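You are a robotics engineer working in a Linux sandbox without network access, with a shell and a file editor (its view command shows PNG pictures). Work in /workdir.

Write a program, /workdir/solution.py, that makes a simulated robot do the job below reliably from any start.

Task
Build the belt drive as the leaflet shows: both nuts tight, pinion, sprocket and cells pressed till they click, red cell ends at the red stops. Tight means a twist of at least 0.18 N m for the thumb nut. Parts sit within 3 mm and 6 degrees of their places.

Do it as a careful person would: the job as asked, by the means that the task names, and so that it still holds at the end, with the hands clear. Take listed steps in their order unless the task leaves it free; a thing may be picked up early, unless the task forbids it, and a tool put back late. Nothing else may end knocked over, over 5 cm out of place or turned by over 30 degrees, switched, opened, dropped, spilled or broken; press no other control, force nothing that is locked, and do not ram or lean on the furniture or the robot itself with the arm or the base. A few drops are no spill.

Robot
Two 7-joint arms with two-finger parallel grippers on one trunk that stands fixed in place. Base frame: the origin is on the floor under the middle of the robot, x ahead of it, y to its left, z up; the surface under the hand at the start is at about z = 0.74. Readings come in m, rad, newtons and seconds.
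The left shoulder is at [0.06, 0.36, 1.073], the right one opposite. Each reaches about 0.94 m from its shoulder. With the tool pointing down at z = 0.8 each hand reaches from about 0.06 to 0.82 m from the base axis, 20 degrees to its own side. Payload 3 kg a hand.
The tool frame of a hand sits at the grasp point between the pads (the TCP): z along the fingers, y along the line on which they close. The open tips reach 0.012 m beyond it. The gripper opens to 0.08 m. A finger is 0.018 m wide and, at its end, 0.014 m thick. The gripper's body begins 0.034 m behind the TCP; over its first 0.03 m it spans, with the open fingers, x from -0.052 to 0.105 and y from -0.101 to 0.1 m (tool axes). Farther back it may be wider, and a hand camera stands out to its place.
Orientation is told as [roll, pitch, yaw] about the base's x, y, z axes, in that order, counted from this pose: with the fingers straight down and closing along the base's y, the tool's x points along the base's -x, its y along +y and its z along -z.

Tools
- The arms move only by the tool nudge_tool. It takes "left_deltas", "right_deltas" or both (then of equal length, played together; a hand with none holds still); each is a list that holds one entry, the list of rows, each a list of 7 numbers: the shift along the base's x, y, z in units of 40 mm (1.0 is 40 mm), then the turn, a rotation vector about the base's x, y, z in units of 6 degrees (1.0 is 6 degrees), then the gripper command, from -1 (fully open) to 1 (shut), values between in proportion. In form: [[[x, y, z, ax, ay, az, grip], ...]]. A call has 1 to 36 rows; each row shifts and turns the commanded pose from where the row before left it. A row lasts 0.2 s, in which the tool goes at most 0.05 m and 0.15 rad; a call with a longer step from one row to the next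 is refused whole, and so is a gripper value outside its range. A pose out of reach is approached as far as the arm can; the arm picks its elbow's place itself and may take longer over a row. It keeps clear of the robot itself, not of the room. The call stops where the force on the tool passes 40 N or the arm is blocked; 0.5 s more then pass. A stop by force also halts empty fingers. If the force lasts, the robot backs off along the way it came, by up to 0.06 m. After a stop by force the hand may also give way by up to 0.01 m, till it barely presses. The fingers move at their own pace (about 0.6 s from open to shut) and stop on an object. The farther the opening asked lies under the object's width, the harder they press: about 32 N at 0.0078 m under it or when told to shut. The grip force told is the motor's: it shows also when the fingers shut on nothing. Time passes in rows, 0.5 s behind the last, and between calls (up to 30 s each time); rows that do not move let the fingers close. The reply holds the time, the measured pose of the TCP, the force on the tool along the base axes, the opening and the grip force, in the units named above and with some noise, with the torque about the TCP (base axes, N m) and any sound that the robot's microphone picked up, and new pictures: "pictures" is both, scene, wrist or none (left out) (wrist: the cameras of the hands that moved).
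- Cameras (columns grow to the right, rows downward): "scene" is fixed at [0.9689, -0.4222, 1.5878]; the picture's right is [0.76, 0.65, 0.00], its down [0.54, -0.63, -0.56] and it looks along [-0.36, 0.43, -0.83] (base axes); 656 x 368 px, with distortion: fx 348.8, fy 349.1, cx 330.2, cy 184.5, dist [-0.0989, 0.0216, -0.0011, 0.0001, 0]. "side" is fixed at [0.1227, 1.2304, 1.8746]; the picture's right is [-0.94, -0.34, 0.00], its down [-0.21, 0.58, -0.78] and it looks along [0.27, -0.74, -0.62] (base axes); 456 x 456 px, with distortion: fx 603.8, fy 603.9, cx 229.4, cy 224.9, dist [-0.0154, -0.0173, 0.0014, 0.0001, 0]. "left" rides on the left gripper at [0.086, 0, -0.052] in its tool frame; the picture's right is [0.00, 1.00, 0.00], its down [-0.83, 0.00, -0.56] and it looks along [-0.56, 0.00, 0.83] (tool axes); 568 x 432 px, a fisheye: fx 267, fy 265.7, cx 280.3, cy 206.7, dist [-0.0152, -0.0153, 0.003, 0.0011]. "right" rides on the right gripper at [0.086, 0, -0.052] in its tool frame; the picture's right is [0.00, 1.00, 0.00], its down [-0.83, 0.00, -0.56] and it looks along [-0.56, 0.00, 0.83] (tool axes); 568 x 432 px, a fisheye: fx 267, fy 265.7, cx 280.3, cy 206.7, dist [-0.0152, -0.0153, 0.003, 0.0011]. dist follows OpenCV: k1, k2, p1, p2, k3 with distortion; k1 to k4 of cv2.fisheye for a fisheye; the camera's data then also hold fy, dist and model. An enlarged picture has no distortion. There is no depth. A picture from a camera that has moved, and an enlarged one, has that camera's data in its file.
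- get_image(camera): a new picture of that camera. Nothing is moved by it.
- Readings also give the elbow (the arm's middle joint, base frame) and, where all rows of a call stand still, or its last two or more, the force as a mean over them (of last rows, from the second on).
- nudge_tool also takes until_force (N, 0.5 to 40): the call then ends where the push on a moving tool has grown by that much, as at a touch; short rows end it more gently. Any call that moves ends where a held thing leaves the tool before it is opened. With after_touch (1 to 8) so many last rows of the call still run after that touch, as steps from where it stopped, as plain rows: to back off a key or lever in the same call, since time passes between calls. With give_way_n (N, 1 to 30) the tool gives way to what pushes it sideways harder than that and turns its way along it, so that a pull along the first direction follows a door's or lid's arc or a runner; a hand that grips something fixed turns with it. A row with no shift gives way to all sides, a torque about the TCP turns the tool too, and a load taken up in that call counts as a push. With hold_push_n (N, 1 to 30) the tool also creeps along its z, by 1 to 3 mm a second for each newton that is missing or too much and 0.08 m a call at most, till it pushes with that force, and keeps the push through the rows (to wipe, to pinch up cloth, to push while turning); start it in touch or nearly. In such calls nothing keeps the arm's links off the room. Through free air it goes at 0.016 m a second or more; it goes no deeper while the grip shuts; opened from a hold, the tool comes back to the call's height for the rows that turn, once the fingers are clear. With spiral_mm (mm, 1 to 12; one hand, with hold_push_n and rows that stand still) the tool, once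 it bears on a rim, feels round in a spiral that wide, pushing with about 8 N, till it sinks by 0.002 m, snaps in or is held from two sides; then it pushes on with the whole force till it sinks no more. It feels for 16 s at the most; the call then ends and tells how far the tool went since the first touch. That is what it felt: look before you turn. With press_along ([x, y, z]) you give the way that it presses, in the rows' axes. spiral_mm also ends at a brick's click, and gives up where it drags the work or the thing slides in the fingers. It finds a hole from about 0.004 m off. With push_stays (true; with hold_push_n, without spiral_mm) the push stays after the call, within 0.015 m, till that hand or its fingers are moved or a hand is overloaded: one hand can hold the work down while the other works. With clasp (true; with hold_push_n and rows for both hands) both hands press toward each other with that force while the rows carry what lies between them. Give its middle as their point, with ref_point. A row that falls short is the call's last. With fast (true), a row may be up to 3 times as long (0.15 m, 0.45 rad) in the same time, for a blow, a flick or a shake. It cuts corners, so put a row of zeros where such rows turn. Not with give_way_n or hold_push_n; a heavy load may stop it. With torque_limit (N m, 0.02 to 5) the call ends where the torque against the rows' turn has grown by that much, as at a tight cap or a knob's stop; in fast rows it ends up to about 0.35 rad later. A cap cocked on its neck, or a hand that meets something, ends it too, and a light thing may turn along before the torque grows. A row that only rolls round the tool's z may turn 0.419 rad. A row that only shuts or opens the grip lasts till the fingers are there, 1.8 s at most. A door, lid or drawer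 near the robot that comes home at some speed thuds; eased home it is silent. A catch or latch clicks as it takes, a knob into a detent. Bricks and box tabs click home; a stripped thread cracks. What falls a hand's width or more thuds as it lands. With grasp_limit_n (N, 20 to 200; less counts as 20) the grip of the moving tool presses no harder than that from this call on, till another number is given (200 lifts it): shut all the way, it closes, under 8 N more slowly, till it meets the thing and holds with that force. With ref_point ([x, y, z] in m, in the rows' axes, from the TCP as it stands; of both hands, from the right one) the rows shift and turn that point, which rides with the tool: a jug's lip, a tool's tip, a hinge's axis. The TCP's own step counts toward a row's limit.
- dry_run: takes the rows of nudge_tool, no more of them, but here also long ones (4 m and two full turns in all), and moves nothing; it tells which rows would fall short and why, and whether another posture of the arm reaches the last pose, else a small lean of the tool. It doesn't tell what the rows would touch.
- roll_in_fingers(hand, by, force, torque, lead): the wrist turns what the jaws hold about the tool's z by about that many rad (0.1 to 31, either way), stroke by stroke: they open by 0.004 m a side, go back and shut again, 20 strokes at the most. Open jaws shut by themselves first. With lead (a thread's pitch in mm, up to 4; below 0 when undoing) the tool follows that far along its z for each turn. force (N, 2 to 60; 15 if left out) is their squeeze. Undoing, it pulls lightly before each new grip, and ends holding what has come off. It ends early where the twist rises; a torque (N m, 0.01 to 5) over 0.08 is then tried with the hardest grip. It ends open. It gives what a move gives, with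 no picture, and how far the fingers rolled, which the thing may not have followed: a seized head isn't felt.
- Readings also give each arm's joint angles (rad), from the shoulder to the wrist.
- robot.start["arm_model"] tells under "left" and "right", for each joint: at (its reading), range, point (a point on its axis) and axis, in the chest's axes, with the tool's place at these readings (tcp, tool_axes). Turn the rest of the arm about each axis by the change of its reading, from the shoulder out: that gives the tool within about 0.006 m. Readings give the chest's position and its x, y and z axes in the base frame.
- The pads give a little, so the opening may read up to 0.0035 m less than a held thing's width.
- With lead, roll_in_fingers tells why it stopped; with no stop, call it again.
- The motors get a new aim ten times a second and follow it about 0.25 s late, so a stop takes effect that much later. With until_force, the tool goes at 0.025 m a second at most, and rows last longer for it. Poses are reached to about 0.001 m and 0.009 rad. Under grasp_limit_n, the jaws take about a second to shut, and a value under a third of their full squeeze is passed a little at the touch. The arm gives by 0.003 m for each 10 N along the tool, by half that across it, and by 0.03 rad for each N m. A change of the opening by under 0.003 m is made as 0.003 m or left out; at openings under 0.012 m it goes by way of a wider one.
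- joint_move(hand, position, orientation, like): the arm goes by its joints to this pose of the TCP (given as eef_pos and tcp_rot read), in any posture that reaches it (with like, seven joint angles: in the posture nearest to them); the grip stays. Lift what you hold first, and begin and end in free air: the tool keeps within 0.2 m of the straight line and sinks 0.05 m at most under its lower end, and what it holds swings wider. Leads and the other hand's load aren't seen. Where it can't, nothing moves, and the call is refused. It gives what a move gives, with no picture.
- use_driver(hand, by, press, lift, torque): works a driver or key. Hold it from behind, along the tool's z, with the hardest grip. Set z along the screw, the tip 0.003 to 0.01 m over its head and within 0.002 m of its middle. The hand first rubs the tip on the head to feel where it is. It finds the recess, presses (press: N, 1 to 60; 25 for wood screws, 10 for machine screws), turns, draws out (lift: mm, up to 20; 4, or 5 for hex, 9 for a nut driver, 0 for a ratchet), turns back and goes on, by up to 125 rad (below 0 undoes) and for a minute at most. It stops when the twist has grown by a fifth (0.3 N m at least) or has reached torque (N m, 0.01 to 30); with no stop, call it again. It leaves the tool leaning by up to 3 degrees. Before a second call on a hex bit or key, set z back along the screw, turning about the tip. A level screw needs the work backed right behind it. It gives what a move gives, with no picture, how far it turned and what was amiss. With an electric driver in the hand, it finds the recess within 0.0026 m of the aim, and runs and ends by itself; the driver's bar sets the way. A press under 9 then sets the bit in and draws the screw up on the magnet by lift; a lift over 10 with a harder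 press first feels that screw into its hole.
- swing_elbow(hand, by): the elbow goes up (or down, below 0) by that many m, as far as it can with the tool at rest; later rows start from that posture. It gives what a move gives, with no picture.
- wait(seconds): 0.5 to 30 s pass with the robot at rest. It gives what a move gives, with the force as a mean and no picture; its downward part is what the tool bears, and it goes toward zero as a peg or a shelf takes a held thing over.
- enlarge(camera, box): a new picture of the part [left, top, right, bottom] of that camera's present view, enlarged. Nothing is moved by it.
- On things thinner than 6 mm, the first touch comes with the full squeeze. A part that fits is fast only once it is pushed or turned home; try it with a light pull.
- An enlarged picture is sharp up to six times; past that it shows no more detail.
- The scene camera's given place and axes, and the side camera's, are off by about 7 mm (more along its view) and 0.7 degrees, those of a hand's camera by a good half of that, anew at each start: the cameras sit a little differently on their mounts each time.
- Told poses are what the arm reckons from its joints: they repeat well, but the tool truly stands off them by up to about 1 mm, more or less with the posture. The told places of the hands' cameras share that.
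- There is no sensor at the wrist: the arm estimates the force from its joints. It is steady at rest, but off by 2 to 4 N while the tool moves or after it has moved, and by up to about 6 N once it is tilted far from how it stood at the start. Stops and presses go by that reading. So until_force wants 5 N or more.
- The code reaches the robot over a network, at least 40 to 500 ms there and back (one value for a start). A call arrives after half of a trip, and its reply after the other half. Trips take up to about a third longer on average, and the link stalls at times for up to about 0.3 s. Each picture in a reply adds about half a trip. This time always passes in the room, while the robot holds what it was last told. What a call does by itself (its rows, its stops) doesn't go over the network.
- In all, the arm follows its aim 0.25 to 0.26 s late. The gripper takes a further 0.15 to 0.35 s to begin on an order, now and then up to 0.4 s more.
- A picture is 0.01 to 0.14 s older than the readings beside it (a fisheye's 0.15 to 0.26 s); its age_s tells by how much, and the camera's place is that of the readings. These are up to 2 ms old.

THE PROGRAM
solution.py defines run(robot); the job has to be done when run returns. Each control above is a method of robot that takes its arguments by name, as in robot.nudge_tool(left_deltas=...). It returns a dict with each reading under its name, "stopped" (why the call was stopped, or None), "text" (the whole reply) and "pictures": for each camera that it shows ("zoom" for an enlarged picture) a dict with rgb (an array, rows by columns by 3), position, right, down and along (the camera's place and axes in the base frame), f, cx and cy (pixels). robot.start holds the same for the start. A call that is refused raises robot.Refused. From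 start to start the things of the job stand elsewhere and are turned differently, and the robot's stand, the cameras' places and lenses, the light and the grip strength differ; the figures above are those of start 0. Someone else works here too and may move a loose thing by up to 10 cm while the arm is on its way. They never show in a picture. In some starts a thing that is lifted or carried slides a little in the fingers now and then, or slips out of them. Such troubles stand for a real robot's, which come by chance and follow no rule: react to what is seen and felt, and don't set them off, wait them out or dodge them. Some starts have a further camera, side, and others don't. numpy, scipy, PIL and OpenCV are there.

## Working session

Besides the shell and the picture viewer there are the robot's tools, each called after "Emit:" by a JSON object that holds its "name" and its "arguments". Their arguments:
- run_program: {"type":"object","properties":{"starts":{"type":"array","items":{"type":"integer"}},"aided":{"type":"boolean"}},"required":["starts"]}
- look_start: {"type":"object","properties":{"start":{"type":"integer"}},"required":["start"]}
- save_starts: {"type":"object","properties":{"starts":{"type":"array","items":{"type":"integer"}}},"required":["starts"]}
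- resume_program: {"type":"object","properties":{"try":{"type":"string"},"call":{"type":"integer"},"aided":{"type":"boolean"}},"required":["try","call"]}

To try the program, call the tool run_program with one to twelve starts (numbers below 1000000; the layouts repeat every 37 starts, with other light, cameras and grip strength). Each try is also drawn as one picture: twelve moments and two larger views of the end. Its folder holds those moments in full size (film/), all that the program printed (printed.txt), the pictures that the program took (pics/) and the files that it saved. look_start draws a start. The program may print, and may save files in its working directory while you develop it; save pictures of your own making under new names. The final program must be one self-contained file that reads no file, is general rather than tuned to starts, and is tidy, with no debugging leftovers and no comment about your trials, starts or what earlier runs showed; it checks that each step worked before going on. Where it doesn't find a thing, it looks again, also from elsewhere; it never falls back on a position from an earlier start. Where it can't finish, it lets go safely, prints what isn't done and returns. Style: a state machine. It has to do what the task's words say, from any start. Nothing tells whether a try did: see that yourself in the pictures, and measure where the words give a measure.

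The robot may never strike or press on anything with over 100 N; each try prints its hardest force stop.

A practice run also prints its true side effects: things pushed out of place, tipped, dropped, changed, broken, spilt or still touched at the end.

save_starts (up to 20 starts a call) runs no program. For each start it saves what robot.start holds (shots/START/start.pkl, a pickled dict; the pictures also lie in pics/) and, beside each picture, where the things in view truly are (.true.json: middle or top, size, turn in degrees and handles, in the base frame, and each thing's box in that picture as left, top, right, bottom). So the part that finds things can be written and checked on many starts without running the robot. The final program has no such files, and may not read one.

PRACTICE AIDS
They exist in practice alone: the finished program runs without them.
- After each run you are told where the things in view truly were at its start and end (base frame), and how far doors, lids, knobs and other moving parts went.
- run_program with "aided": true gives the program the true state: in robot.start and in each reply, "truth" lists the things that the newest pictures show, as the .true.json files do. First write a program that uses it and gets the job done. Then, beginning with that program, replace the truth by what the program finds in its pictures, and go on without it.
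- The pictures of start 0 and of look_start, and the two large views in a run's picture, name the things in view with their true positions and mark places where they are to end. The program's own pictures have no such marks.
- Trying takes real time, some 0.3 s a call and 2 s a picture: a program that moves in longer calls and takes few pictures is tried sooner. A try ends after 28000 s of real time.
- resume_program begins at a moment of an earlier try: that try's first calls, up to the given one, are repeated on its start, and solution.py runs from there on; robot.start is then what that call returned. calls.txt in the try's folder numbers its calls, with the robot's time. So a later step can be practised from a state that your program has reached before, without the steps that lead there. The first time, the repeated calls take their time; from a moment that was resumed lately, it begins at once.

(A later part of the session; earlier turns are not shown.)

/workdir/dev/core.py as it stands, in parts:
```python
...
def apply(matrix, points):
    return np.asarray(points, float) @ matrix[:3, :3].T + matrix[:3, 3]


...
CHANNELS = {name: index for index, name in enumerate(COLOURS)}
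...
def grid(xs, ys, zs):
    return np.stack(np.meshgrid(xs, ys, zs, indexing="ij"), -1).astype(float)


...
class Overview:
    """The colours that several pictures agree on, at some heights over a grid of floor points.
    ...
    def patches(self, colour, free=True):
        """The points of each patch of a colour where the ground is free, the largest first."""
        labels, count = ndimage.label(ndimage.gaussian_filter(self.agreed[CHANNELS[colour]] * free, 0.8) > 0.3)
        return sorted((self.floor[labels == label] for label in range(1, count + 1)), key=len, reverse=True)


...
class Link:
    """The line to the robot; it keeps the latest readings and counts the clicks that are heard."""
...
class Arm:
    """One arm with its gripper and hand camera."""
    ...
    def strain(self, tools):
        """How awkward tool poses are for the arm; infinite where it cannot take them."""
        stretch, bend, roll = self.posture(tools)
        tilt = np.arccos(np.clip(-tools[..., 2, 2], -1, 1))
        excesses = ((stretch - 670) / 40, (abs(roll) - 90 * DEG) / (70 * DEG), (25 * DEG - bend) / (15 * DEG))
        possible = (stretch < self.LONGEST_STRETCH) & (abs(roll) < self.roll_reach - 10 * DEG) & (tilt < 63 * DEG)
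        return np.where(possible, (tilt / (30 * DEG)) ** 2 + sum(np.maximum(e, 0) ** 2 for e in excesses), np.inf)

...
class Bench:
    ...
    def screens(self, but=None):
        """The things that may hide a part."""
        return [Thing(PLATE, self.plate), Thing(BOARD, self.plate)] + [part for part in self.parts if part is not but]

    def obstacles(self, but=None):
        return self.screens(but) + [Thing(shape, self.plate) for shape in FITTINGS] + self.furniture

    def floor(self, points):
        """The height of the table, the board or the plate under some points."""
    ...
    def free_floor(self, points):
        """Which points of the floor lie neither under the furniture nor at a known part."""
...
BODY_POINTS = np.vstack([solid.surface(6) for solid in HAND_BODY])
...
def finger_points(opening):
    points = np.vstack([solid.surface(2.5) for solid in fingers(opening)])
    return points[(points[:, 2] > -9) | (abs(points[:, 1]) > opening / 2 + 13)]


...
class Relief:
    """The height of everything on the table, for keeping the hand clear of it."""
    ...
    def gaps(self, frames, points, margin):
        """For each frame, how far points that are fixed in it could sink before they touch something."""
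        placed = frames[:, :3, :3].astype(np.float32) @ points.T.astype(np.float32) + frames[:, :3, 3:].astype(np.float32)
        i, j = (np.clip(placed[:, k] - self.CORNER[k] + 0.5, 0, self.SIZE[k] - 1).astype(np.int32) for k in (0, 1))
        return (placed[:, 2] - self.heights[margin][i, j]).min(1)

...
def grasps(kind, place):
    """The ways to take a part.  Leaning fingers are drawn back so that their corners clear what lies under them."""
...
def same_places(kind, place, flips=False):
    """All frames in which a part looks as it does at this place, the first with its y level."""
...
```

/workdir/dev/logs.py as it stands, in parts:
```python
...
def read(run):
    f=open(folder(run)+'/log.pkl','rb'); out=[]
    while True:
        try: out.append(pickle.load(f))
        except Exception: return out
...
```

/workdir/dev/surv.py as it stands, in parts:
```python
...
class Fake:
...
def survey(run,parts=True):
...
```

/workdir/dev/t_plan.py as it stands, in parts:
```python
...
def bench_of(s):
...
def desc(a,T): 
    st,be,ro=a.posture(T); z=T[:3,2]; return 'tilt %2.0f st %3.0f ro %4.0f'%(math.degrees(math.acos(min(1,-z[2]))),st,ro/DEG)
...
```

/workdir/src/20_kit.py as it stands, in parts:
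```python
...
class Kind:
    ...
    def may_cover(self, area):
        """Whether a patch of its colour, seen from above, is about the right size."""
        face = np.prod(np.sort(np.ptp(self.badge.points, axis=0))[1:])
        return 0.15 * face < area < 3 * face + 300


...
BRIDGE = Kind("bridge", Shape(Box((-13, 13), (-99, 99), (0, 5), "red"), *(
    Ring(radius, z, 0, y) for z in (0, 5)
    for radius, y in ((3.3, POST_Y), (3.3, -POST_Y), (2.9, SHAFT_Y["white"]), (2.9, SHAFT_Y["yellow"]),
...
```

```bash
cd /workdir/dev; python3 - <<'E'
from t_plan import *
b,A,V,N=survey(0,False)
steps = np.arange(-480, 480, 4); floor = apply(b.plate, grid(steps[abs(steps) < 340], steps, [0])); floor[..., 2] = b.floor(floor)
o=Overview(N, floor, (5, 13, 24, 31), b.screens()+b.furniture)
d=np.linalg.norm(o.floor[...,:2]-(878,-163),axis=-1); i,j=np.unravel_index(d.argmin(),d.shape)
print(o.agreed[CHANNELS['red'],i-3:i+4,j-4:j+5]); print(b.free_floor(o.floor)[i-3:i+4,j].astype(int))
for p in o.patches('red',b.free_floor(o.floor)): print(len(p),p.mean(0),CELL.may_cover(len(p)*16))
b=bench_of(0); L=read(0); link=Link(Fake(L)); arms=[Arm(link,n) for n in('left','right')]
for kind in(BRIDGE,CELL):
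    p=[p for p in b.parts if p.kind is kind][0]; rel=Relief(b.obstacles(p),b.table); fr=same_places(kind,p.pose,True); out=[]
    for a in arms:
      for g in grasps(kind,p.pose):
        T=fr@g.tool; st=a.strain(T); ok=np.isfinite(st)
        for t,s_ in zip(T[ok],st[ok]):
            f=rel.gaps(t[None],finger_points(round(g.width+8)),0)[0]; bo=rel.gaps(t[None],BODY_POINTS,1)[0]
            out.append((round(float(min(f-.6,bo-3)),1),a.name,g.lean,round(g.cost,1),round(float(f),1),round(float(bo),1),desc(a,t)))
    for o_ in sorted(out,reverse=True)[:5]: print(kind.name,o_)
E
```

```text
[[0.04 0.12 0.39 0.82 0.99 0.99 0.61 0.25 0.19]
 [0.12 0.26 0.77 0.99 0.99 0.97 0.56 0.23 0.15]
 [0.18 0.28 0.87 0.99 0.99 0.99 0.96 0.23 0.23]
 [0.23 0.25 0.58 0.99 0.99 0.99 0.7  0.03 0.  ]
 [0.22 0.31 0.57 0.99 0.94 0.55 0.1  0.01 0.  ]
 [0.   0.   0.   0.   0.   0.   0.   0.   0.  ]
 [0.   0.   0.   0.   0.   0.   0.   0.   0.  ]]
[1 1 1 1 1 0 0]
623 [775.22  41.99 749.29] False
61 [ 865.95 -152.62  740.29] False
37 [ 833.04 -275.65  741.99] True
12 [615.95  55.17 761.29] True
11 [616.76 -21.19 761.29] True
bridge (-7.6, 'left', 10, 0.9, -4.7, -4.6, 'tilt 10 st 695 ro  -18')
bridge (-22.7, 'left', 30, 0.1, -11.4, -19.7, 'tilt 30 st 673 ro  125')
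bridge (-22.7, 'left', -30, 0.1, -11.4, -19.7, 'tilt 30 st 673 ro  -55')
bridge (-24.0, 'left', 10, 0.4, -6.5, -21.0, 'tilt 10 st 678 ro  146')
bridge (-24.0, 'left', -10, 0.4, -6.5, -21.0, 'tilt 10 st 678 ro  -34')
cell (-1.1, 'right', inf, 3.0, -0.5, 8.1, 'tilt 45 st 666 ro  -17')
cell (-5.5, 'right', inf, 3.0, -1.1, -2.5, 'tilt 52 st 669 ro  -11')
cell (-10.5, 'right', -80, 0.0, -9.9, -4.3, 'tilt 25 st 699 ro   46')
cell (-11.0, 'right', 90, 0.0, -10.4, -7.9, 'tilt 22 st 667 ro -130')
cell (-12.0, 'right', -80, 1.0, -11.4, -1.5, 'tilt 25 st 708 ro   44')
```

```bash
cd /workdir && ls -la . src dev && wc -l src/*.py && cat src/00_head.py src/10_geometry.py src/20_kit.py
```

```text
.:
total 72
drwxr-xr-x  8 agent agent  4096 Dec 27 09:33 .
drwxr-xr-x 22 root  root   4096 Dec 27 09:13 ..
drwxr-xr-x  3 agent agent  4096 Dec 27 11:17 dev
drwxr-xr-x  2 agent agent  4096 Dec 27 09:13 pics
drwxr-xr-x 38 agent agent  4096 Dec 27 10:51 runs
drwxr-xr-x 39 agent agent  4096 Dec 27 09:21 shots
-rw-r--r--  1 agent agent 39239 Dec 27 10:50 solution.py
drwxr-xr-x  2 agent agent  4096 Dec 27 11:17 src
drwxr-xr-x  3 agent agent  4096 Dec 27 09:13 start0

dev:
total 164
drwxr-xr-x 3 agent agent  4096 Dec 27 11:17 .
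drwxr-xr-x 8 agent agent  4096 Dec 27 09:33 ..
drwxr-xr-x 2 agent agent  4096 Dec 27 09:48 __pycache__
-rw-r--r-- 1 agent agent   191 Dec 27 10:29 build.py
-rw-r--r-- 1 agent agent 59013 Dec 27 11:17 core.py
-rw-r--r-- 1 agent agent  3072 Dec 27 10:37 data.py
-rw-r--r-- 1 agent agent   619 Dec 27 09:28 kin.py
-rw-r--r-- 1 agent agent   576 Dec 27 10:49 logs.py
-rw-r--r-- 1 agent agent  4492 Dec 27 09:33 meas.py
-rw-r--r-- 1 agent agent   788 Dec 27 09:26 mont.py
-rw-r--r-- 1 agent agent  1247 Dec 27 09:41 ortho.py
-rw-r--r-- 1 agent agent  2298 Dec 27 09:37 parts_meas.py
-rw-r--r-- 1 agent agent  2531 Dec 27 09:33 plate_meas.py
-rw-r--r-- 1 agent agent   719 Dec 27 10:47 rec.py
-rw-r--r-- 1 agent agent  2166 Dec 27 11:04 surv.py
-rw-r--r-- 1 agent agent   664 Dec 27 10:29 t_cal.py
-rw-r--r-- 1 agent agent   926 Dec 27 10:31 t_cal2.py
-rw-r--r-- 1 agent agent   656 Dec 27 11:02 t_cand.py
-rw-r--r-- 1 agent agent  3246 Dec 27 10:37 t_col.py
-rw-r--r-- 1 agent agent  3269 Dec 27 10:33 t_fix.py
-rw-r--r-- 1 agent agent   262 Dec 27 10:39 t_look.py
-rw-r--r-- 1 agent agent   974 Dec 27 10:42 t_odds.py
-rw-r--r-- 1 agent agent  2165 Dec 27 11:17 t_plan.py
-rw-r--r-- 1 agent agent   715 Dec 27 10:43 t_search.py
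-rw-r--r-- 1 agent agent  1269 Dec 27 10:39 truth.py
-rw-r--r-- 1 agent agent  3303 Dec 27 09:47 xl.py

src:
total 84
drwxr-xr-x 2 agent agent  4096 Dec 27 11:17 .
drwxr-xr-x 8 agent agent  4096 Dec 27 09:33 ..
-rw-r--r-- 1 agent agent   599 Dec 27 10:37 00_head.py
-rw-r--r-- 1 agent agent  6600 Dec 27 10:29 10_geometry.py
-rw-r--r-- 1 agent agent  8162 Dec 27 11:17 20_kit.py
-rw-r--r-- 1 agent agent  6337 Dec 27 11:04 30_camera.py
-rw-r--r-- 1 agent agent  4701 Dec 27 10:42 40_fit.py
-rw-r--r-- 1 agent agent  6297 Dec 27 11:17 45_search.py
-rw-r--r-- 1 agent agent  8586 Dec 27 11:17 50_arm.py
-rw-r--r-- 1 agent agent  7289 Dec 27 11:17 55_bench.py
-rw-r--r-- 1 agent agent 10444 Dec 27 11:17 60_plan.py
   17 src/00_head.py
  181 src/10_geometry.py
  191 src/20_kit.py
  129 src/30_camera.py
   91 src/40_fit.py
  119 src/45_search.py
  178 src/50_arm.py
  136 src/55_bench.py
  216 src/60_plan.py
 1258 total
"""Builds the belt drive of the leaflet with a two-armed robot.

The hand cameras are calibrated on the drive plate, and every part is found by fitting
its known shape to the pictures.  A state machine then takes the leaflet's steps in
order: find a part, plan a grasp, pick it up, measure it in the hand, fit it, press or
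tighten it, and check the result.  Lengths are in millimetres, angles in radians.
"""
import functools
import itertools
import math
from dataclasses import dataclass, field

import cv2
import numpy as np
from scipy import ndimage
from scipy.spatial.transform import Rotation

# --------------------------------------------------------------------------- geometry

DEG = math.pi / 180
X, Y, Z = np.eye(3)


def unit(v):
    return v / np.maximum(np.linalg.norm(v, axis=-1, keepdims=True), 1e-12)


def turn(vector):
    """The rotation matrix of a rotation vector."""
    return cv2.Rodrigues(np.asarray(vector, float))[0]


def rotation_vector(matrix):
    return Rotation.from_matrix(matrix).as_rotvec()


def angle_between(a, b):
    return math.atan2(np.linalg.norm(np.cross(a, b)), np.dot(a, b))


def swing(a, b):
    """The smallest rotation that takes direction a to direction b."""
    axis = np.cross(a, b)
    if np.linalg.norm(axis) < 1e-9:
        axis = np.cross(a, X if abs(a[0]) < 0.9 else Y)
    return turn(unit(axis) * angle_between(a, b))


def pose(position=(0, 0, 0), rotation=np.eye(3)):
    matrix = np.eye(4)
    matrix[:3, :3], matrix[:3, 3] = rotation, position
    return matrix


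def inverse(matrix):
    return pose(-matrix[:3, 3] @ matrix[:3, :3], matrix[:3, :3].T)


def shifted(matrix, shift):
    return pose(matrix[:3, 3] + shift, matrix[:3, :3])


def apply(matrix, points):
    return np.asarray(points, float) @ matrix[:3, :3].T + matrix[:3, 3]


def segment(start, end, spacing):
    """Points along a straight edge, and its direction at each."""
    start, span = np.asarray(start, float), np.subtract(end, start)
    count = max(1, round(np.linalg.norm(span) / spacing))
    points = start + np.outer((np.arange(count) + 0.5) / count, span)
    return points, np.tile(unit(span), (count, 1))


def circle(centre, radius, spacing):
    """Points round a level circle, and its direction at each."""
    angles = np.linspace(0, math.tau, max(8, round(math.tau * radius / spacing)), endpoint=False)
    outward = np.c_[np.cos(angles), np.sin(angles), 0 * angles]
    return np.add(centre, radius * outward), outward[:, [1, 0, 2]] * (-1, 1, 0)


def ticks(low, high, spacing):
    return np.linspace(low, high, math.ceil((high - low) / spacing) + 1)


@dataclass(frozen=True)
class Cylinder:
    """An upright cylinder; teeth reach that far to either side of its radius."""
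    radius: float
    bottom: float
    top: float
    colour: str
    x: float = 0
    y: float = 0
    teeth: float = 0

    def edges(self, eye, spacing):
        towards = eye[:2] - (self.x, self.y)
        bearing = math.atan2(towards[1], towards[0])
        spread = math.acos(min(1, self.radius / max(np.linalg.norm(towards), 1e-6)))
        for angle in (bearing - spread, bearing + spread):
            x, y = self.x + self.radius * math.cos(angle), self.y + self.radius * math.sin(angle)
            yield segment((x, y, self.bottom), (x, y, self.top), spacing)
        for z in (self.bottom, self.top):
            yield circle((self.x, self.y, z), self.radius, spacing)

    def entry(self, eye, rays, slack):
        """How far along each ray the solid, shrunk by slack, begins (inf if missed)."""
        offset = eye[:2] - (self.x, self.y)
        a = rays[:, 0] ** 2 + rays[:, 1] ** 2 + 1e-12
        b = rays[:, :2] @ offset
        square = b * b - a * (offset @ offset - (self.radius - slack) ** 2)
        root = np.sqrt(np.maximum(square, 0))
        caps = np.subtract((self.bottom + slack, self.top - slack), eye[2]) / (rays[:, 2:] + 1e-12)
        near = np.maximum((-b - root) / a, caps.min(1))
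        far = np.minimum((-b + root) / a, caps.max(1))
        return np.where((square > 0) & (far > near) & (far > 0), near, np.inf)

    def surface(self, spacing):
        radius = self.radius + self.teeth
        rings = [(radius, z) for z in ticks(self.bottom, self.top, 2 * spacing)]
        rings += [(r, z) for r in np.arange(radius - 2 * spacing, 0, -2 * spacing) for z in (self.bottom, self.top)]
        return np.vstack([circle((self.x, self.y, z), r, spacing)[0] for r, z in rings])


@dataclass(frozen=True)
class Box:
    x: tuple
    y: tuple
    z: tuple
    colour: str
    teeth: float = 0

    @property
    def bounds(self):
        return np.sort([self.x, self.y, self.z], axis=1).T.astype(float)

    @property
    def corners(self):
        return np.array(list(itertools.product(self.x, self.y, self.z)), float)

    def edges(self, eye, spacing):
        corners = self.corners
        for index, bit in itertools.product(range(8), (1, 2, 4)):
            if not index & bit:
                yield segment(corners[index], corners[index | bit], spacing)

    def entry(self, eye, rays, slack):
        low, high = self.bounds
        first, second = (low + slack - eye) / (rays + 1e-12), (high - slack - eye) / (rays + 1e-12)
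        near, far = np.minimum(first, second).max(1), np.maximum(first, second).min(1)
        return np.where((far > near) & (far > 0), near, np.inf)

    def surface(self, spacing):
        low, high = self.bounds
        grid = np.stack(np.meshgrid(*(ticks(a, b, spacing) for a, b in zip(low, high))), -1).reshape(-1, 3)
        return grid[((grid == low) | (grid == high)).any(1)]


@dataclass(frozen=True)
class Ring:
    """A circular edge on a face, such as the mouth of a bore."""
    radius: float
    z: float
    x: float = 0
    y: float = 0
    teeth: float = 0

    def edges(self, eye, spacing):
        yield circle((self.x, self.y, self.z), self.radius, spacing / 2)


class Shape:
    """Solids and marks in a frame of their own."""

    def __init__(self, *members):
        self.members = members
        self.solids = [member for member in members if not isinstance(member, Ring)]
        self.points = np.vstack([solid.surface(3 if isinstance(solid, Cylinder) else 4) for solid in self.solids])
        self.middle = (self.points.min(0) + self.points.max(0)) / 2
        self.reach = np.linalg.norm(self.points - self.middle, axis=1).max()

    def entries(self, eye, points, slack=0.0):
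        """For each solid, the share of the way from the eye to each point at which it is met."""
        return np.array([solid.entry(eye, points - eye, slack) for solid in self.solids])

    def hides(self, eye, points, slack=0.15):
        return self.entries(eye, points, slack).min(0) < 1

    def outline(self, eye, spacing):
        """The edges seen from the eye: points, their directions, and the size of their teeth."""
        runs = [(points, tangents, np.full(len(points), float(member.teeth)))
                for member in self.members for points, tangents in member.edges(eye, spacing)]
        points, tangents, teeth = (np.concatenate(column) for column in zip(*runs))
        seen = ~self.hides(eye, points)
        return points[seen], tangents[seen], teeth[seen]


# ----------------------------------------------------------------------------- the kit
# The plate's frame has its origin in the middle of the plate's top face, with the cell
# holders toward -x and the red stops toward -y.  A part's axis is its z.

ROW_X, WELL_Y, POST_Y = 26, 58, 88
SHAFT_Y = {"white": 26, "yellow": -6, "blue": -42}
BUSH_LENGTH = {"white": 26, "yellow": 34, "blue": 42}
HOLDER_X, HOLDER_Y = -40, 38
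SHAFT_TOP, POST_TOP, STUD_TOP = 65, 56, 74
BOARD_Z, TABLE_Z = -12, -21
BOARD_X, BOARD_Y = (-123, 167), (-340, 340)
SIGNS = list(itertools.product((-1, 1), repeat=2))


def holder(x, y):
    yield Box((x - 11, x + 11), (y - 29, y + 29), (0, 2.7), "black")
    yield Box((x - 8, x + 8), (y - 29, y - 25.7), (2.7, 15), "red")
    yield Box((x - 8, x + 8), (y + 25.7, y + 29), (2.7, 15), "black")
    for a, b in SIGNS:
        yield Box((x + a * 7.6, x + a * 10.7), (y + b * 17.4, y + b * 22.7), (2.7, 11.3), "black")


def cradle(x, y):
    yield Box((x - 11, x + 11), (y - 22, y + 22), (BOARD_Z, -6), "wood")
    for a, b in SIGNS:
        yield Box((x + a * 7.7, x + a * 11), (y + b * 16, y + b * 22), (-6, -1), "wood")


def peg(x, y):
    yield Cylinder(10, BOARD_Z, -4, "wood", x, y)
    yield Cylinder(2.2, -4, 1.5, "wood", x, y)


PLATE = Shape(
    Box((-60, 60), (-102, 102), (BOARD_Z, 0), "white"), Ring(14.7, 0, ROW_X, WELL_Y),
    *(Cylinder(2.5, 0, SHAFT_TOP - 1, "steel", ROW_X, y) for y in SHAFT_Y.values()),
    *(Cylinder(6, 0, POST_TOP, "brass", ROW_X, y) for y in (POST_Y, -POST_Y)),
    *(Cylinder(3, POST_TOP, STUD_TOP, "steel", ROW_X, y) for y in (POST_Y, -POST_Y)),
    *holder(HOLDER_X, HOLDER_Y), *holder(HOLDER_X, -HOLDER_Y))
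BOARD = Shape(Box(BOARD_X, BOARD_Y, (TABLE_Z, BOARD_Z), "board"))
FITTINGS = [
    Shape(*(Box((a * 60.5, a * 71), (-50, 50), (BOARD_Z, -4), "wood") for a in (-1, 1)),
          *(Box((-28, 28), (b * 102.5, b * 113), (BOARD_Z, -4), "wood") for b in (-1, 1))),
    Shape(*(Box((104, 140), (y - 4, y + 4), (BOARD_Z, -2), "wood") for y in (-65, 65))),
    *(Shape(*peg(x, y)) for x in (-63, 22) for y in (-170, -255)),
    *(Shape(*cradle(97, y)) for y in (-170, -255)),
    *(Shape(Cylinder(2, BOARD_Z, -2, "wood", 2, y)) for y in (165, 225, 285)),
    *(Shape(Cylinder(2.6, BOARD_Z, -2, "wood", 72, y)) for y in (165, 225)),
    Shape(Cylinder(4, BOARD_Z, -4, "wood", -63, 225))]
LEAFLET = Shape(Box((0, 6), (-210, 210), (0, 297), "white"))
LEAFLET_LEAN = 30 * DEG
BASKET_RIM = Shape(*(Box((a * 120, a * 130), (-125, 125), (70, 80), "white") for a in (-1, 1)),
                   *(Box((-120, 120), (b * 115, b * 125), (70, 80), "white") for b in (-1, 1)))


@dataclass(frozen=True, eq=False)
class Kind:
    """A kind of part.

    The pads take it across its axis, where it is `width` wide, at one of `heights`, the first
    for choice.  `disc` is the height of a wider portion below that.
    """
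    name: str
    shape: Shape
    colour: str
    width: float
    heights: tuple
    disc: float = 0
    reversible: bool = False

    @property
    def length(self):
        return self.shape.points[:, 2].max()

    def badge(self):
        """The portion of the part that has its main colour."""
        return Shape(*(solid for solid in self.shape.solids if solid.colour == self.colour))

    def may_cover(self, area):
        """Whether a patch of its colour, seen from above, is about the right size."""
        face = np.prod(np.sort(np.ptp(self.badge.points, axis=0))[1:])
        return 0.15 * face < area < 3 * face + 300


def bored(radius, length, *solids):
    return Shape(*solids, Ring(radius, 0), Ring(radius, length))


def bush(colour):
    length = BUSH_LENGTH[colour]
    return Kind(f"{colour} bush", bored(2.85, length, Cylinder(6, 0, length, colour)), colour,
                12, (length - 8, length / 2), reversible=True)


def gear(colour):
    shape = bored(2.85, 16, Cylinder(23.9, 0, 6, colour, teeth=1.1), Cylinder(7.9, 6, 16, colour, teeth=1.1))
    return Kind(f"{colour} gear", shape, colour, 15, (12.5,), disc=6)


CELL = Kind("cell", Shape(Cylinder(7, 0, 34, "green"), Cylinder(7, 34, 50, "red")), "red", 14, (25, 15, 35))
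MOTOR = Kind("motor", Shape(Cylinder(14, 0, 5, "black"), Cylinder(14, 5, 32, "steel"), Cylinder(5, 32, 34, "steel"),
                            Cylinder(2, 34, 44, "steel")), "steel", 28, (26, 18))
PINION = Kind("pinion", bored(2.35, 10, Cylinder(7.9, 0, 10, "brass", teeth=1.1)), "brass", 15, (6.5,),
              reversible=True)
BUSHES = {colour: bush(colour) for colour in SHAFT_Y}
GEARS = {"white": gear("white"), "yellow": gear("yellow"),
         "blue": Kind("blue gear", Shape(Cylinder(27.9, 0, 6, "blue", teeth=1.1), Cylinder(7, 6, 24, "blue"),
                                         Cylinder(4, 24, 34, "steel"), Ring(2.85, 0)), "blue", 14, (17,), disc=6)}
BRIDGE = Kind("bridge", Shape(Box((-13, 13), (-99, 99), (0, 5), "red"), *(
    Ring(radius, z, 0, y) for z in (0, 5)
    for radius, y in ((3.3, POST_Y), (3.3, -POST_Y), (2.9, SHAFT_Y["white"]), (2.9, SHAFT_Y["yellow"]),
                      (7.5, SHAFT_Y["blue"])))), "red", 26, (0.5,))
NUT = Kind("thumb nut", bored(3.35, 15, Cylinder(7, 0, 5, "brass"), Cylinder(12.7, 5, 15, "brass", teeth=0.3)),
           "brass", 25, (11,))
SPROCKET = Kind("sprocket", bored(4.35, 15, Cylinder(18.2, 0, 5, "black", teeth=1.8), Cylinder(10, 5, 15, "black")),
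                "black", 20, (11.5,), disc=5)


@dataclass(eq=False)
class Thing:
    shape: Shape
    pose: np.ndarray

    @property
    def middle(self):
        return apply(self.pose, self.shape.middle)


@dataclass(eq=False)
class Part(Thing):
    kind: Kind
    fitted: bool = False


@dataclass(frozen=True, eq=False)
class Step:
    """A step of the leaflet.

    `seat` is the part's place in the plate's frame.  Counted from there upward, it meets what
    guides it at `guide`, comes to rest at `rest` before it is pressed or screwed home, and may
    be let go at up to `drop`.  The fingers may lean from its axis by up to `lean` degrees.
    """
    title: str
    kind: Kind
    seat: np.ndarray
    guide: float
    rest: float = 0
    drop: float = 0
    lean: float = 0
    carrier: Kind = None


def in_row(y, z):
    return pose((ROW_X, y, z))


STEPS = [
    *(Step(f"press the {which} cell in", CELL, pose((HOLDER_X, y + 25, 10), turn(X * 90 * DEG)), 12, rest=5, lean=180)
      for which, y in (("first", -HOLDER_Y), ("second", HOLDER_Y))),
    Step("set the motor in its well", MOTOR, in_row(WELL_Y, -9), 9, drop=2, lean=20),
    Step("press the pinion on", PINION, in_row(WELL_Y, 25), 10, rest=1, lean=20, carrier=MOTOR),
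    *(Step(f"put the {colour} bush on", BUSHES[colour], in_row(y, 0), SHAFT_TOP, drop=44, lean=60)
      for colour, y in SHAFT_Y.items()),
    *(Step(f"put the {colour} gear on", GEARS[colour], in_row(y, BUSH_LENGTH[colour]), SHAFT_TOP - BUSH_LENGTH[colour],
           drop=6, lean=30) for colour, y in SHAFT_Y.items()),
    Step("put the bridge on", BRIDGE, in_row(0, POST_TOP), STUD_TOP - POST_TOP + 2, drop=2, lean=30),
    *(Step(f"tighten the {which} nut", NUT, in_row(y, POST_TOP + 5), STUD_TOP - POST_TOP - 5, rest=5.5)
      for which, y in (("first", POST_Y), ("second", -POST_Y))),
    Step("press the sprocket on", SPROCKET, in_row(SHAFT_Y["blue"], 66), 10, rest=1, lean=20, carrier=GEARS["blue"]),
]


def fingers(opening):
    half = opening / 2
    return [Box((-breadth, breadth), (side * half, side * (half + thickness)), z, "grey") for side in (-1, 1)
            for breadth, thickness, z in ((9, 14, (-8, 12)), (10, 20, (-18, -8)), (10.5, 27, (-34, -18)))]


# The gripper in its tool frame: body, motor box, camera, its bracket, and the wrist.
HAND_BODY = [Box((-21, 21), (-101, 101), (-100, -34), "grey"), Box((-52, -20), (-16, 16), (-85, -46), "grey"),
             Box((66, 106), (-14, 14), (-75, -34), "grey"), Box((20, 80), (-14, 14), (-100, -58), "grey"),
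             Cylinder(55, -250, -95, "grey")]


def hand_shape(opening):
    """What the hand camera sees of its own gripper, at an opening in whole millimetres."""
    return Shape(*fingers(opening), HAND_BODY[0])
```

```bash
cd /workdir && cat src/30_camera.py src/40_fit.py
```

```text
# ---------------------------------------------------------------------------- pictures

# Colours, as the logarithms of red/green, blue/green and green less those of the work
# board: their mean, their spread, and how common they are.  Glare has entries of its own.
PALETTE = [
    ("board", (-0.02, 0.01, -0.25), (0.045, 0.05, 0.45), 3.0),
    ("table", (0.24, -0.18, 0.3), (0.05, 0.07, 0.7), 3.0),
    ("table", (0.29, -0.35, 0.3), (0.05, 0.07, 0.6), 0.4),
    ("white", (0.11, 0.05, 0.65), (0.035, 0.05, 0.4), 0.5),
    ("white", (0.06, 0.09, 1.1), (0.04, 0.06, 0.2), 0.2),
    ("black", (0.10, 0.06, -1.2), (0.04, 0.05, 0.6), 0.5),
    ("yellow", (0.36, -1.45, 0.2), (0.10, 0.35, 0.7), 1.0),
    ("yellow", (0.18, -0.75, 1.0), (0.10, 0.22, 0.25), 0.3),
    ("blue", (-0.5, 0.72, -0.3), (0.25, 0.15, 0.7), 1.0),
    ("red", (1.3, -0.22, -0.6), (0.35, 0.15, 0.7), 1.0),
    ("green", (-0.13, -0.17, -1.0), (0.08, 0.06, 0.45), 0.5),
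]
COLOURS = ["board", "table", "white", "black", "yellow", "blue", "red", "green"]
CHANNELS = {name: index for index, name in enumerate(COLOURS)}
CHANNELS.update(brass=CHANNELS["yellow"], wood=CHANNELS["table"], steel=CHANNELS["white"])
EDGE_DIRECTIONS = 8


def colour_odds(rgb, board_colour):
    """For each colour the chance that a pixel shows it; white in deep shade may look black."""
    logs = np.log(rgb + 6) - np.log(board_colour + 6).astype(np.float32)
    tones = (logs[..., 0] - logs[..., 1], logs[..., 2] - logs[..., 1], logs[..., 1])
    odds = np.zeros((len(COLOURS), *rgb.shape[:2]), np.float32)
    for name, mean, spread, share in PALETTE:
        distance = sum(((tone - m) / s) ** 2 for tone, m, s in zip(tones, mean, spread))
        odds[CHANNELS[name]] += share / math.prod(spread) * (1 + distance / 6) ** -4.5
    odds /= odds.sum(0) + 0.03
    odds[CHANNELS["white"]] += 0.8 * odds[CHANNELS["black"]]
    return list(odds)


def edge_strengths(rgb):
    """For each direction, how surely an edge runs across it near a pixel."""
    dx, dy = (cv2.Sobel(rgb, cv2.CV_32F, *order, scale=1 / 8) for order in ((1, 0), (0, 1)))
    xx, xy, yy = (dx * dx).sum(2), (dx * dy).sum(2), (dy * dy).sum(2)
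    strength = np.clip(np.sqrt((xx + yy) * 120 / (rgb.mean(2) + 30)) / 8 - 0.3, 0, 1)
    direction = np.arctan2(2 * xy, xx - yy) / 2
    return [cv2.blur(cv2.dilate(strength * np.cos(direction - angle) ** 8, np.ones((3, 3))), (3, 3))
            for angle in np.linspace(0, math.pi, EDGE_DIRECTIONS, endpoint=False, dtype=np.float32)]


class View:
    """One picture of a hand camera, with all that is needed to project into it."""

    def __init__(self, picture, camera, tool, opening):
        self.rgb = np.asarray(picture["rgb"])
        self.camera, self.tool, self.hand = camera, tool, hand_shape(round(opening))
        self.focal = np.array([picture["f"], picture.get("fy", picture["f"])])
        self.centre = np.array([picture["cx"], picture["cy"]])
        self.fisheye = picture["dist"] if picture.get("model") == "fisheye" else None
        self.size = np.array(self.rgb.shape[1::-1])
        self.shrink = 3 if self.fisheye is None else 1

    @property
    def pose(self):
        return self.tool @ self.camera.mount

    @property
    def eye(self):
        return self.pose[:3, 3]

    def lens(self, points):
        """Pixels of points that are given in the camera's frame."""
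        if self.fisheye is None:
            return self.centre + self.focal * points[..., :2] / np.maximum(points[..., 2:], 1e-3)
        radius = np.hypot(points[..., 0], points[..., 1]) + 1e-9
        angle = np.minimum(np.arctan2(radius, points[..., 2]), 1.5)
        bent = angle * np.polyval([*self.fisheye[::-1], 1], angle * angle)
        return self.centre + self.focal * points[..., :2] * (bent / radius)[..., None]

    def project(self, points):
        return self.lens(apply(inverse(self.pose), points))

    def pixels_per_mm(self, point):
        local = apply(inverse(self.pose), point)
        return self.focal[0] / (local[2] if self.fisheye is None else np.linalg.norm(local))

    def contains(self, pixels, border=4):
        inside = ((pixels > border) & (pixels < self.size - 1 - border)).all(-1)
        if self.fisheye is None:
            return inside
        return inside & (np.linalg.norm(pixels - self.size / 2, axis=-1) < 0.485 * self.size[0] - border)

    def sees(self, points, others=()):
        """Which points are in the picture and hidden neither by the hand nor by other things."""
        seen, eye = self.contains(self.project(points)), self.eye
        for shape, place, slack in [(self.hand, self.tool, -1.0)] + [(t.shape, t.pose, 0.3) for t in others]:
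            local_eye, local = apply(inverse(place), eye), apply(inverse(place), points)
            rays, towards = unit(local - local_eye), shape.middle - local_eye
            close = seen & (towards @ towards - (rays @ towards) ** 2 < (shape.reach + 2) ** 2)
            if close.any():
                seen[close] = ~shape.hides(local_eye, local[close], slack)
        return seen

    def features(self):
        """Colour odds and edge strengths, from 0 to 255, at a coarser scale if the picture is enlarged."""
        small = cv2.resize(self.rgb, None, fx=1 / self.shrink, fy=1 / self.shrink, interpolation=cv2.INTER_AREA)
        smooth = cv2.GaussianBlur(small.astype(np.float32), (0, 0), 0.7)
        return (255 * np.array(colour_odds(smooth, self.camera.board_colour) + edge_strengths(smooth))).astype(np.uint8)

    def feature_index(self, pixels):
        """Where pixels lie in one flattened channel of the features."""
        columns, rows = np.rint((pixels + 0.5) / self.shrink - 0.5).astype(np.int32).T
        return rows * self.features.shape[2] + columns


@functools.lru_cache(maxsize=8)
def blurred(view, sigma):
    return cv2.GaussianBlur(view.rgb.astype(np.float32), (0, 0), sigma)


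def sample(image, pixels):
    """Interpolates an image at a two-dimensional array of pixels."""
    return cv2.remap(image, pixels.astype(np.float32), None, cv2.INTER_LINEAR, borderMode=cv2.BORDER_REPLICATE)


@dataclass
class Camera:
    """What is learnt about one hand camera: how it really sits, and its colour cast."""
    mount: np.ndarray
    board_colour: np.ndarray = field(default_factory=lambda: np.array([78.0, 86.0, 74.0]))


# ------------------------------------------------------------------- fitting by edges

def nearest_edges(view, pixels, normals, window, ramp):
    """Looks along each normal for the nearest strong edge; gives its offset and its contrast.

    A row of teeth is averaged along its length and so becomes one edge, `ramp` pixels soft.
    """
    fine = max(0.5, window / 7)
    step = np.maximum(fine, ramp / 2.5)[:, None]
    steps = np.arange(-13, 14)
    tangents = normals[:, ::-1] * (-1, 1)
    line = pixels[:, None] + (step * steps)[..., None] * normals[:, None]
    image = blurred(view, 2.0 ** round(math.log2(0.8 * fine)))
    breadth = np.maximum(2.5 * fine, 1.3 * ramp)[:, None]
    profile = np.mean([sample(image, line + (k * breadth * tangents)[:, None]) for k in np.linspace(-1, 1, 7)], axis=0)
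    rise = profile[:, 4:] + profile[:, 3:-1] - profile[:, 1:-3] - profile[:, :-4]
    contrast = np.linalg.norm(rise, axis=2) / 2 * np.sqrt(120 / (profile[:, 2:-2].mean(2) + 30))
    before, here, after = contrast[:, :-2], contrast[:, 1:-1], contrast[:, 2:]
    offsets = step * steps[3:-3]
    nearness = np.exp(-0.5 * (offsets / np.maximum(0.6 * window, ramp)[:, None]) ** 2)
    merit = np.minimum(here, 45) * nearness * ((here >= before) & (here > after))
    best = (np.arange(len(pixels)), merit.argmax(1))
    bend = np.minimum(before[best] - 2 * here[best] + after[best], -1e-6)
    offset = offsets[best] + step[:, 0] * np.clip((before[best] - after[best]) / (2 * bend), -0.5, 0.5)
    return offset, here[best] * (merit[best] > 0)


@dataclass
class Fit:
    pose: np.ndarray
    support: float
    correction: np.ndarray


def fit_edges(shape, start, views, doubt, windows, others=(), axes=np.eye(3), mount_doubt=(0,) * 6,
              size_doubt=0.0, spacing=1.5):
    """Moves a shape until its edges lie on those of the pictures.

    `doubt` tells how far the shape may be shifted along and turned about `axes`, and
    `mount_doubt` the same for the camera on its mount.  `windows` are the distances, in
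    millimetres, within which edges are sought in each round.  The support of the result is
    the share of the visible outline that lies on an edge.
    """
    spread = np.array([*doubt, *mount_doubt, size_doubt], float)
    free = np.flatnonzero(spread)
    pivot = apply(start, shape.middle)

    def placed(state):
        rotation = turn(axes @ state[3:6])
        return pose(pivot + axes @ state[:3] + rotation @ (start[:3, 3] - pivot), rotation @ start[:3, :3])

    def mount(state):
        return pose(state[6:9], turn(state[9:12]))

    def projected(view, state, points):
        grown = shape.middle + (points - shape.middle) * (1 + state[12])
        return view.lens(apply(inverse(view.pose @ mount(state)) @ placed(state), grown))

    state, support = np.zeros(13), 0.0
    for window in windows:
        rows = []
        for view in views:
            place = placed(state)
            scale = view.pixels_per_mm(apply(place, shape.middle))
            points, tangents, teeth = shape.outline(apply(inverse(place), view.eye), max(spacing, 3 / scale))
            seen = view.sees(apply(place, points), others)
            if seen.sum() < 6:
                continue
            points, tangents, teeth = points[seen], tangents[seen], teeth[seen]
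            pixels = projected(view, state, points)
            normals = unit(projected(view, state, points + 0.05 * tangents) - pixels)[:, ::-1] * (-1, 1)
            reach = max(window * scale, 1.5)
            offset, contrast = nearest_edges(view, pixels, normals, reach, 1.2 * teeth * scale)
            slopes = [((projected(view, state + 1e-4 * np.eye(13)[k], points) - pixels) * normals).sum(1) / 1e-4
                      for k in free]
            noise = np.sqrt(0.3 ** 2 + (0.1 * scale) ** 2 + (0.3 * teeth * scale) ** 2)
            rows.append(np.column_stack([offset, contrast, noise, np.hypot(noise, 0.25 * reach), *slopes]))
        if not rows:
            return Fit(start, 0.0, pose())
        table = np.vstack(rows)
        offset, contrast, noise, tolerance = table[:, :4].T
        slopes, trust, change = table[:, 4:], np.clip((contrast - 5) / 15, 0, 1), np.zeros(len(free))
        for _ in range(5):
            weight = 0.3 * trust / (1 + ((offset - slopes @ change) / tolerance) ** 2) / noise ** 2
            normal = slopes.T @ (slopes * weight[:, None]) + np.diag(spread[free] ** -2.0)
            change = np.linalg.solve(normal, slopes.T @ (weight * offset) - state[free] / spread[free] ** 2)
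        state[free] += change
        support = float(np.mean(trust * (abs(offset - slopes @ change) < 2.5 * noise)))
    return Fit(placed(state), support, mount(state))
```

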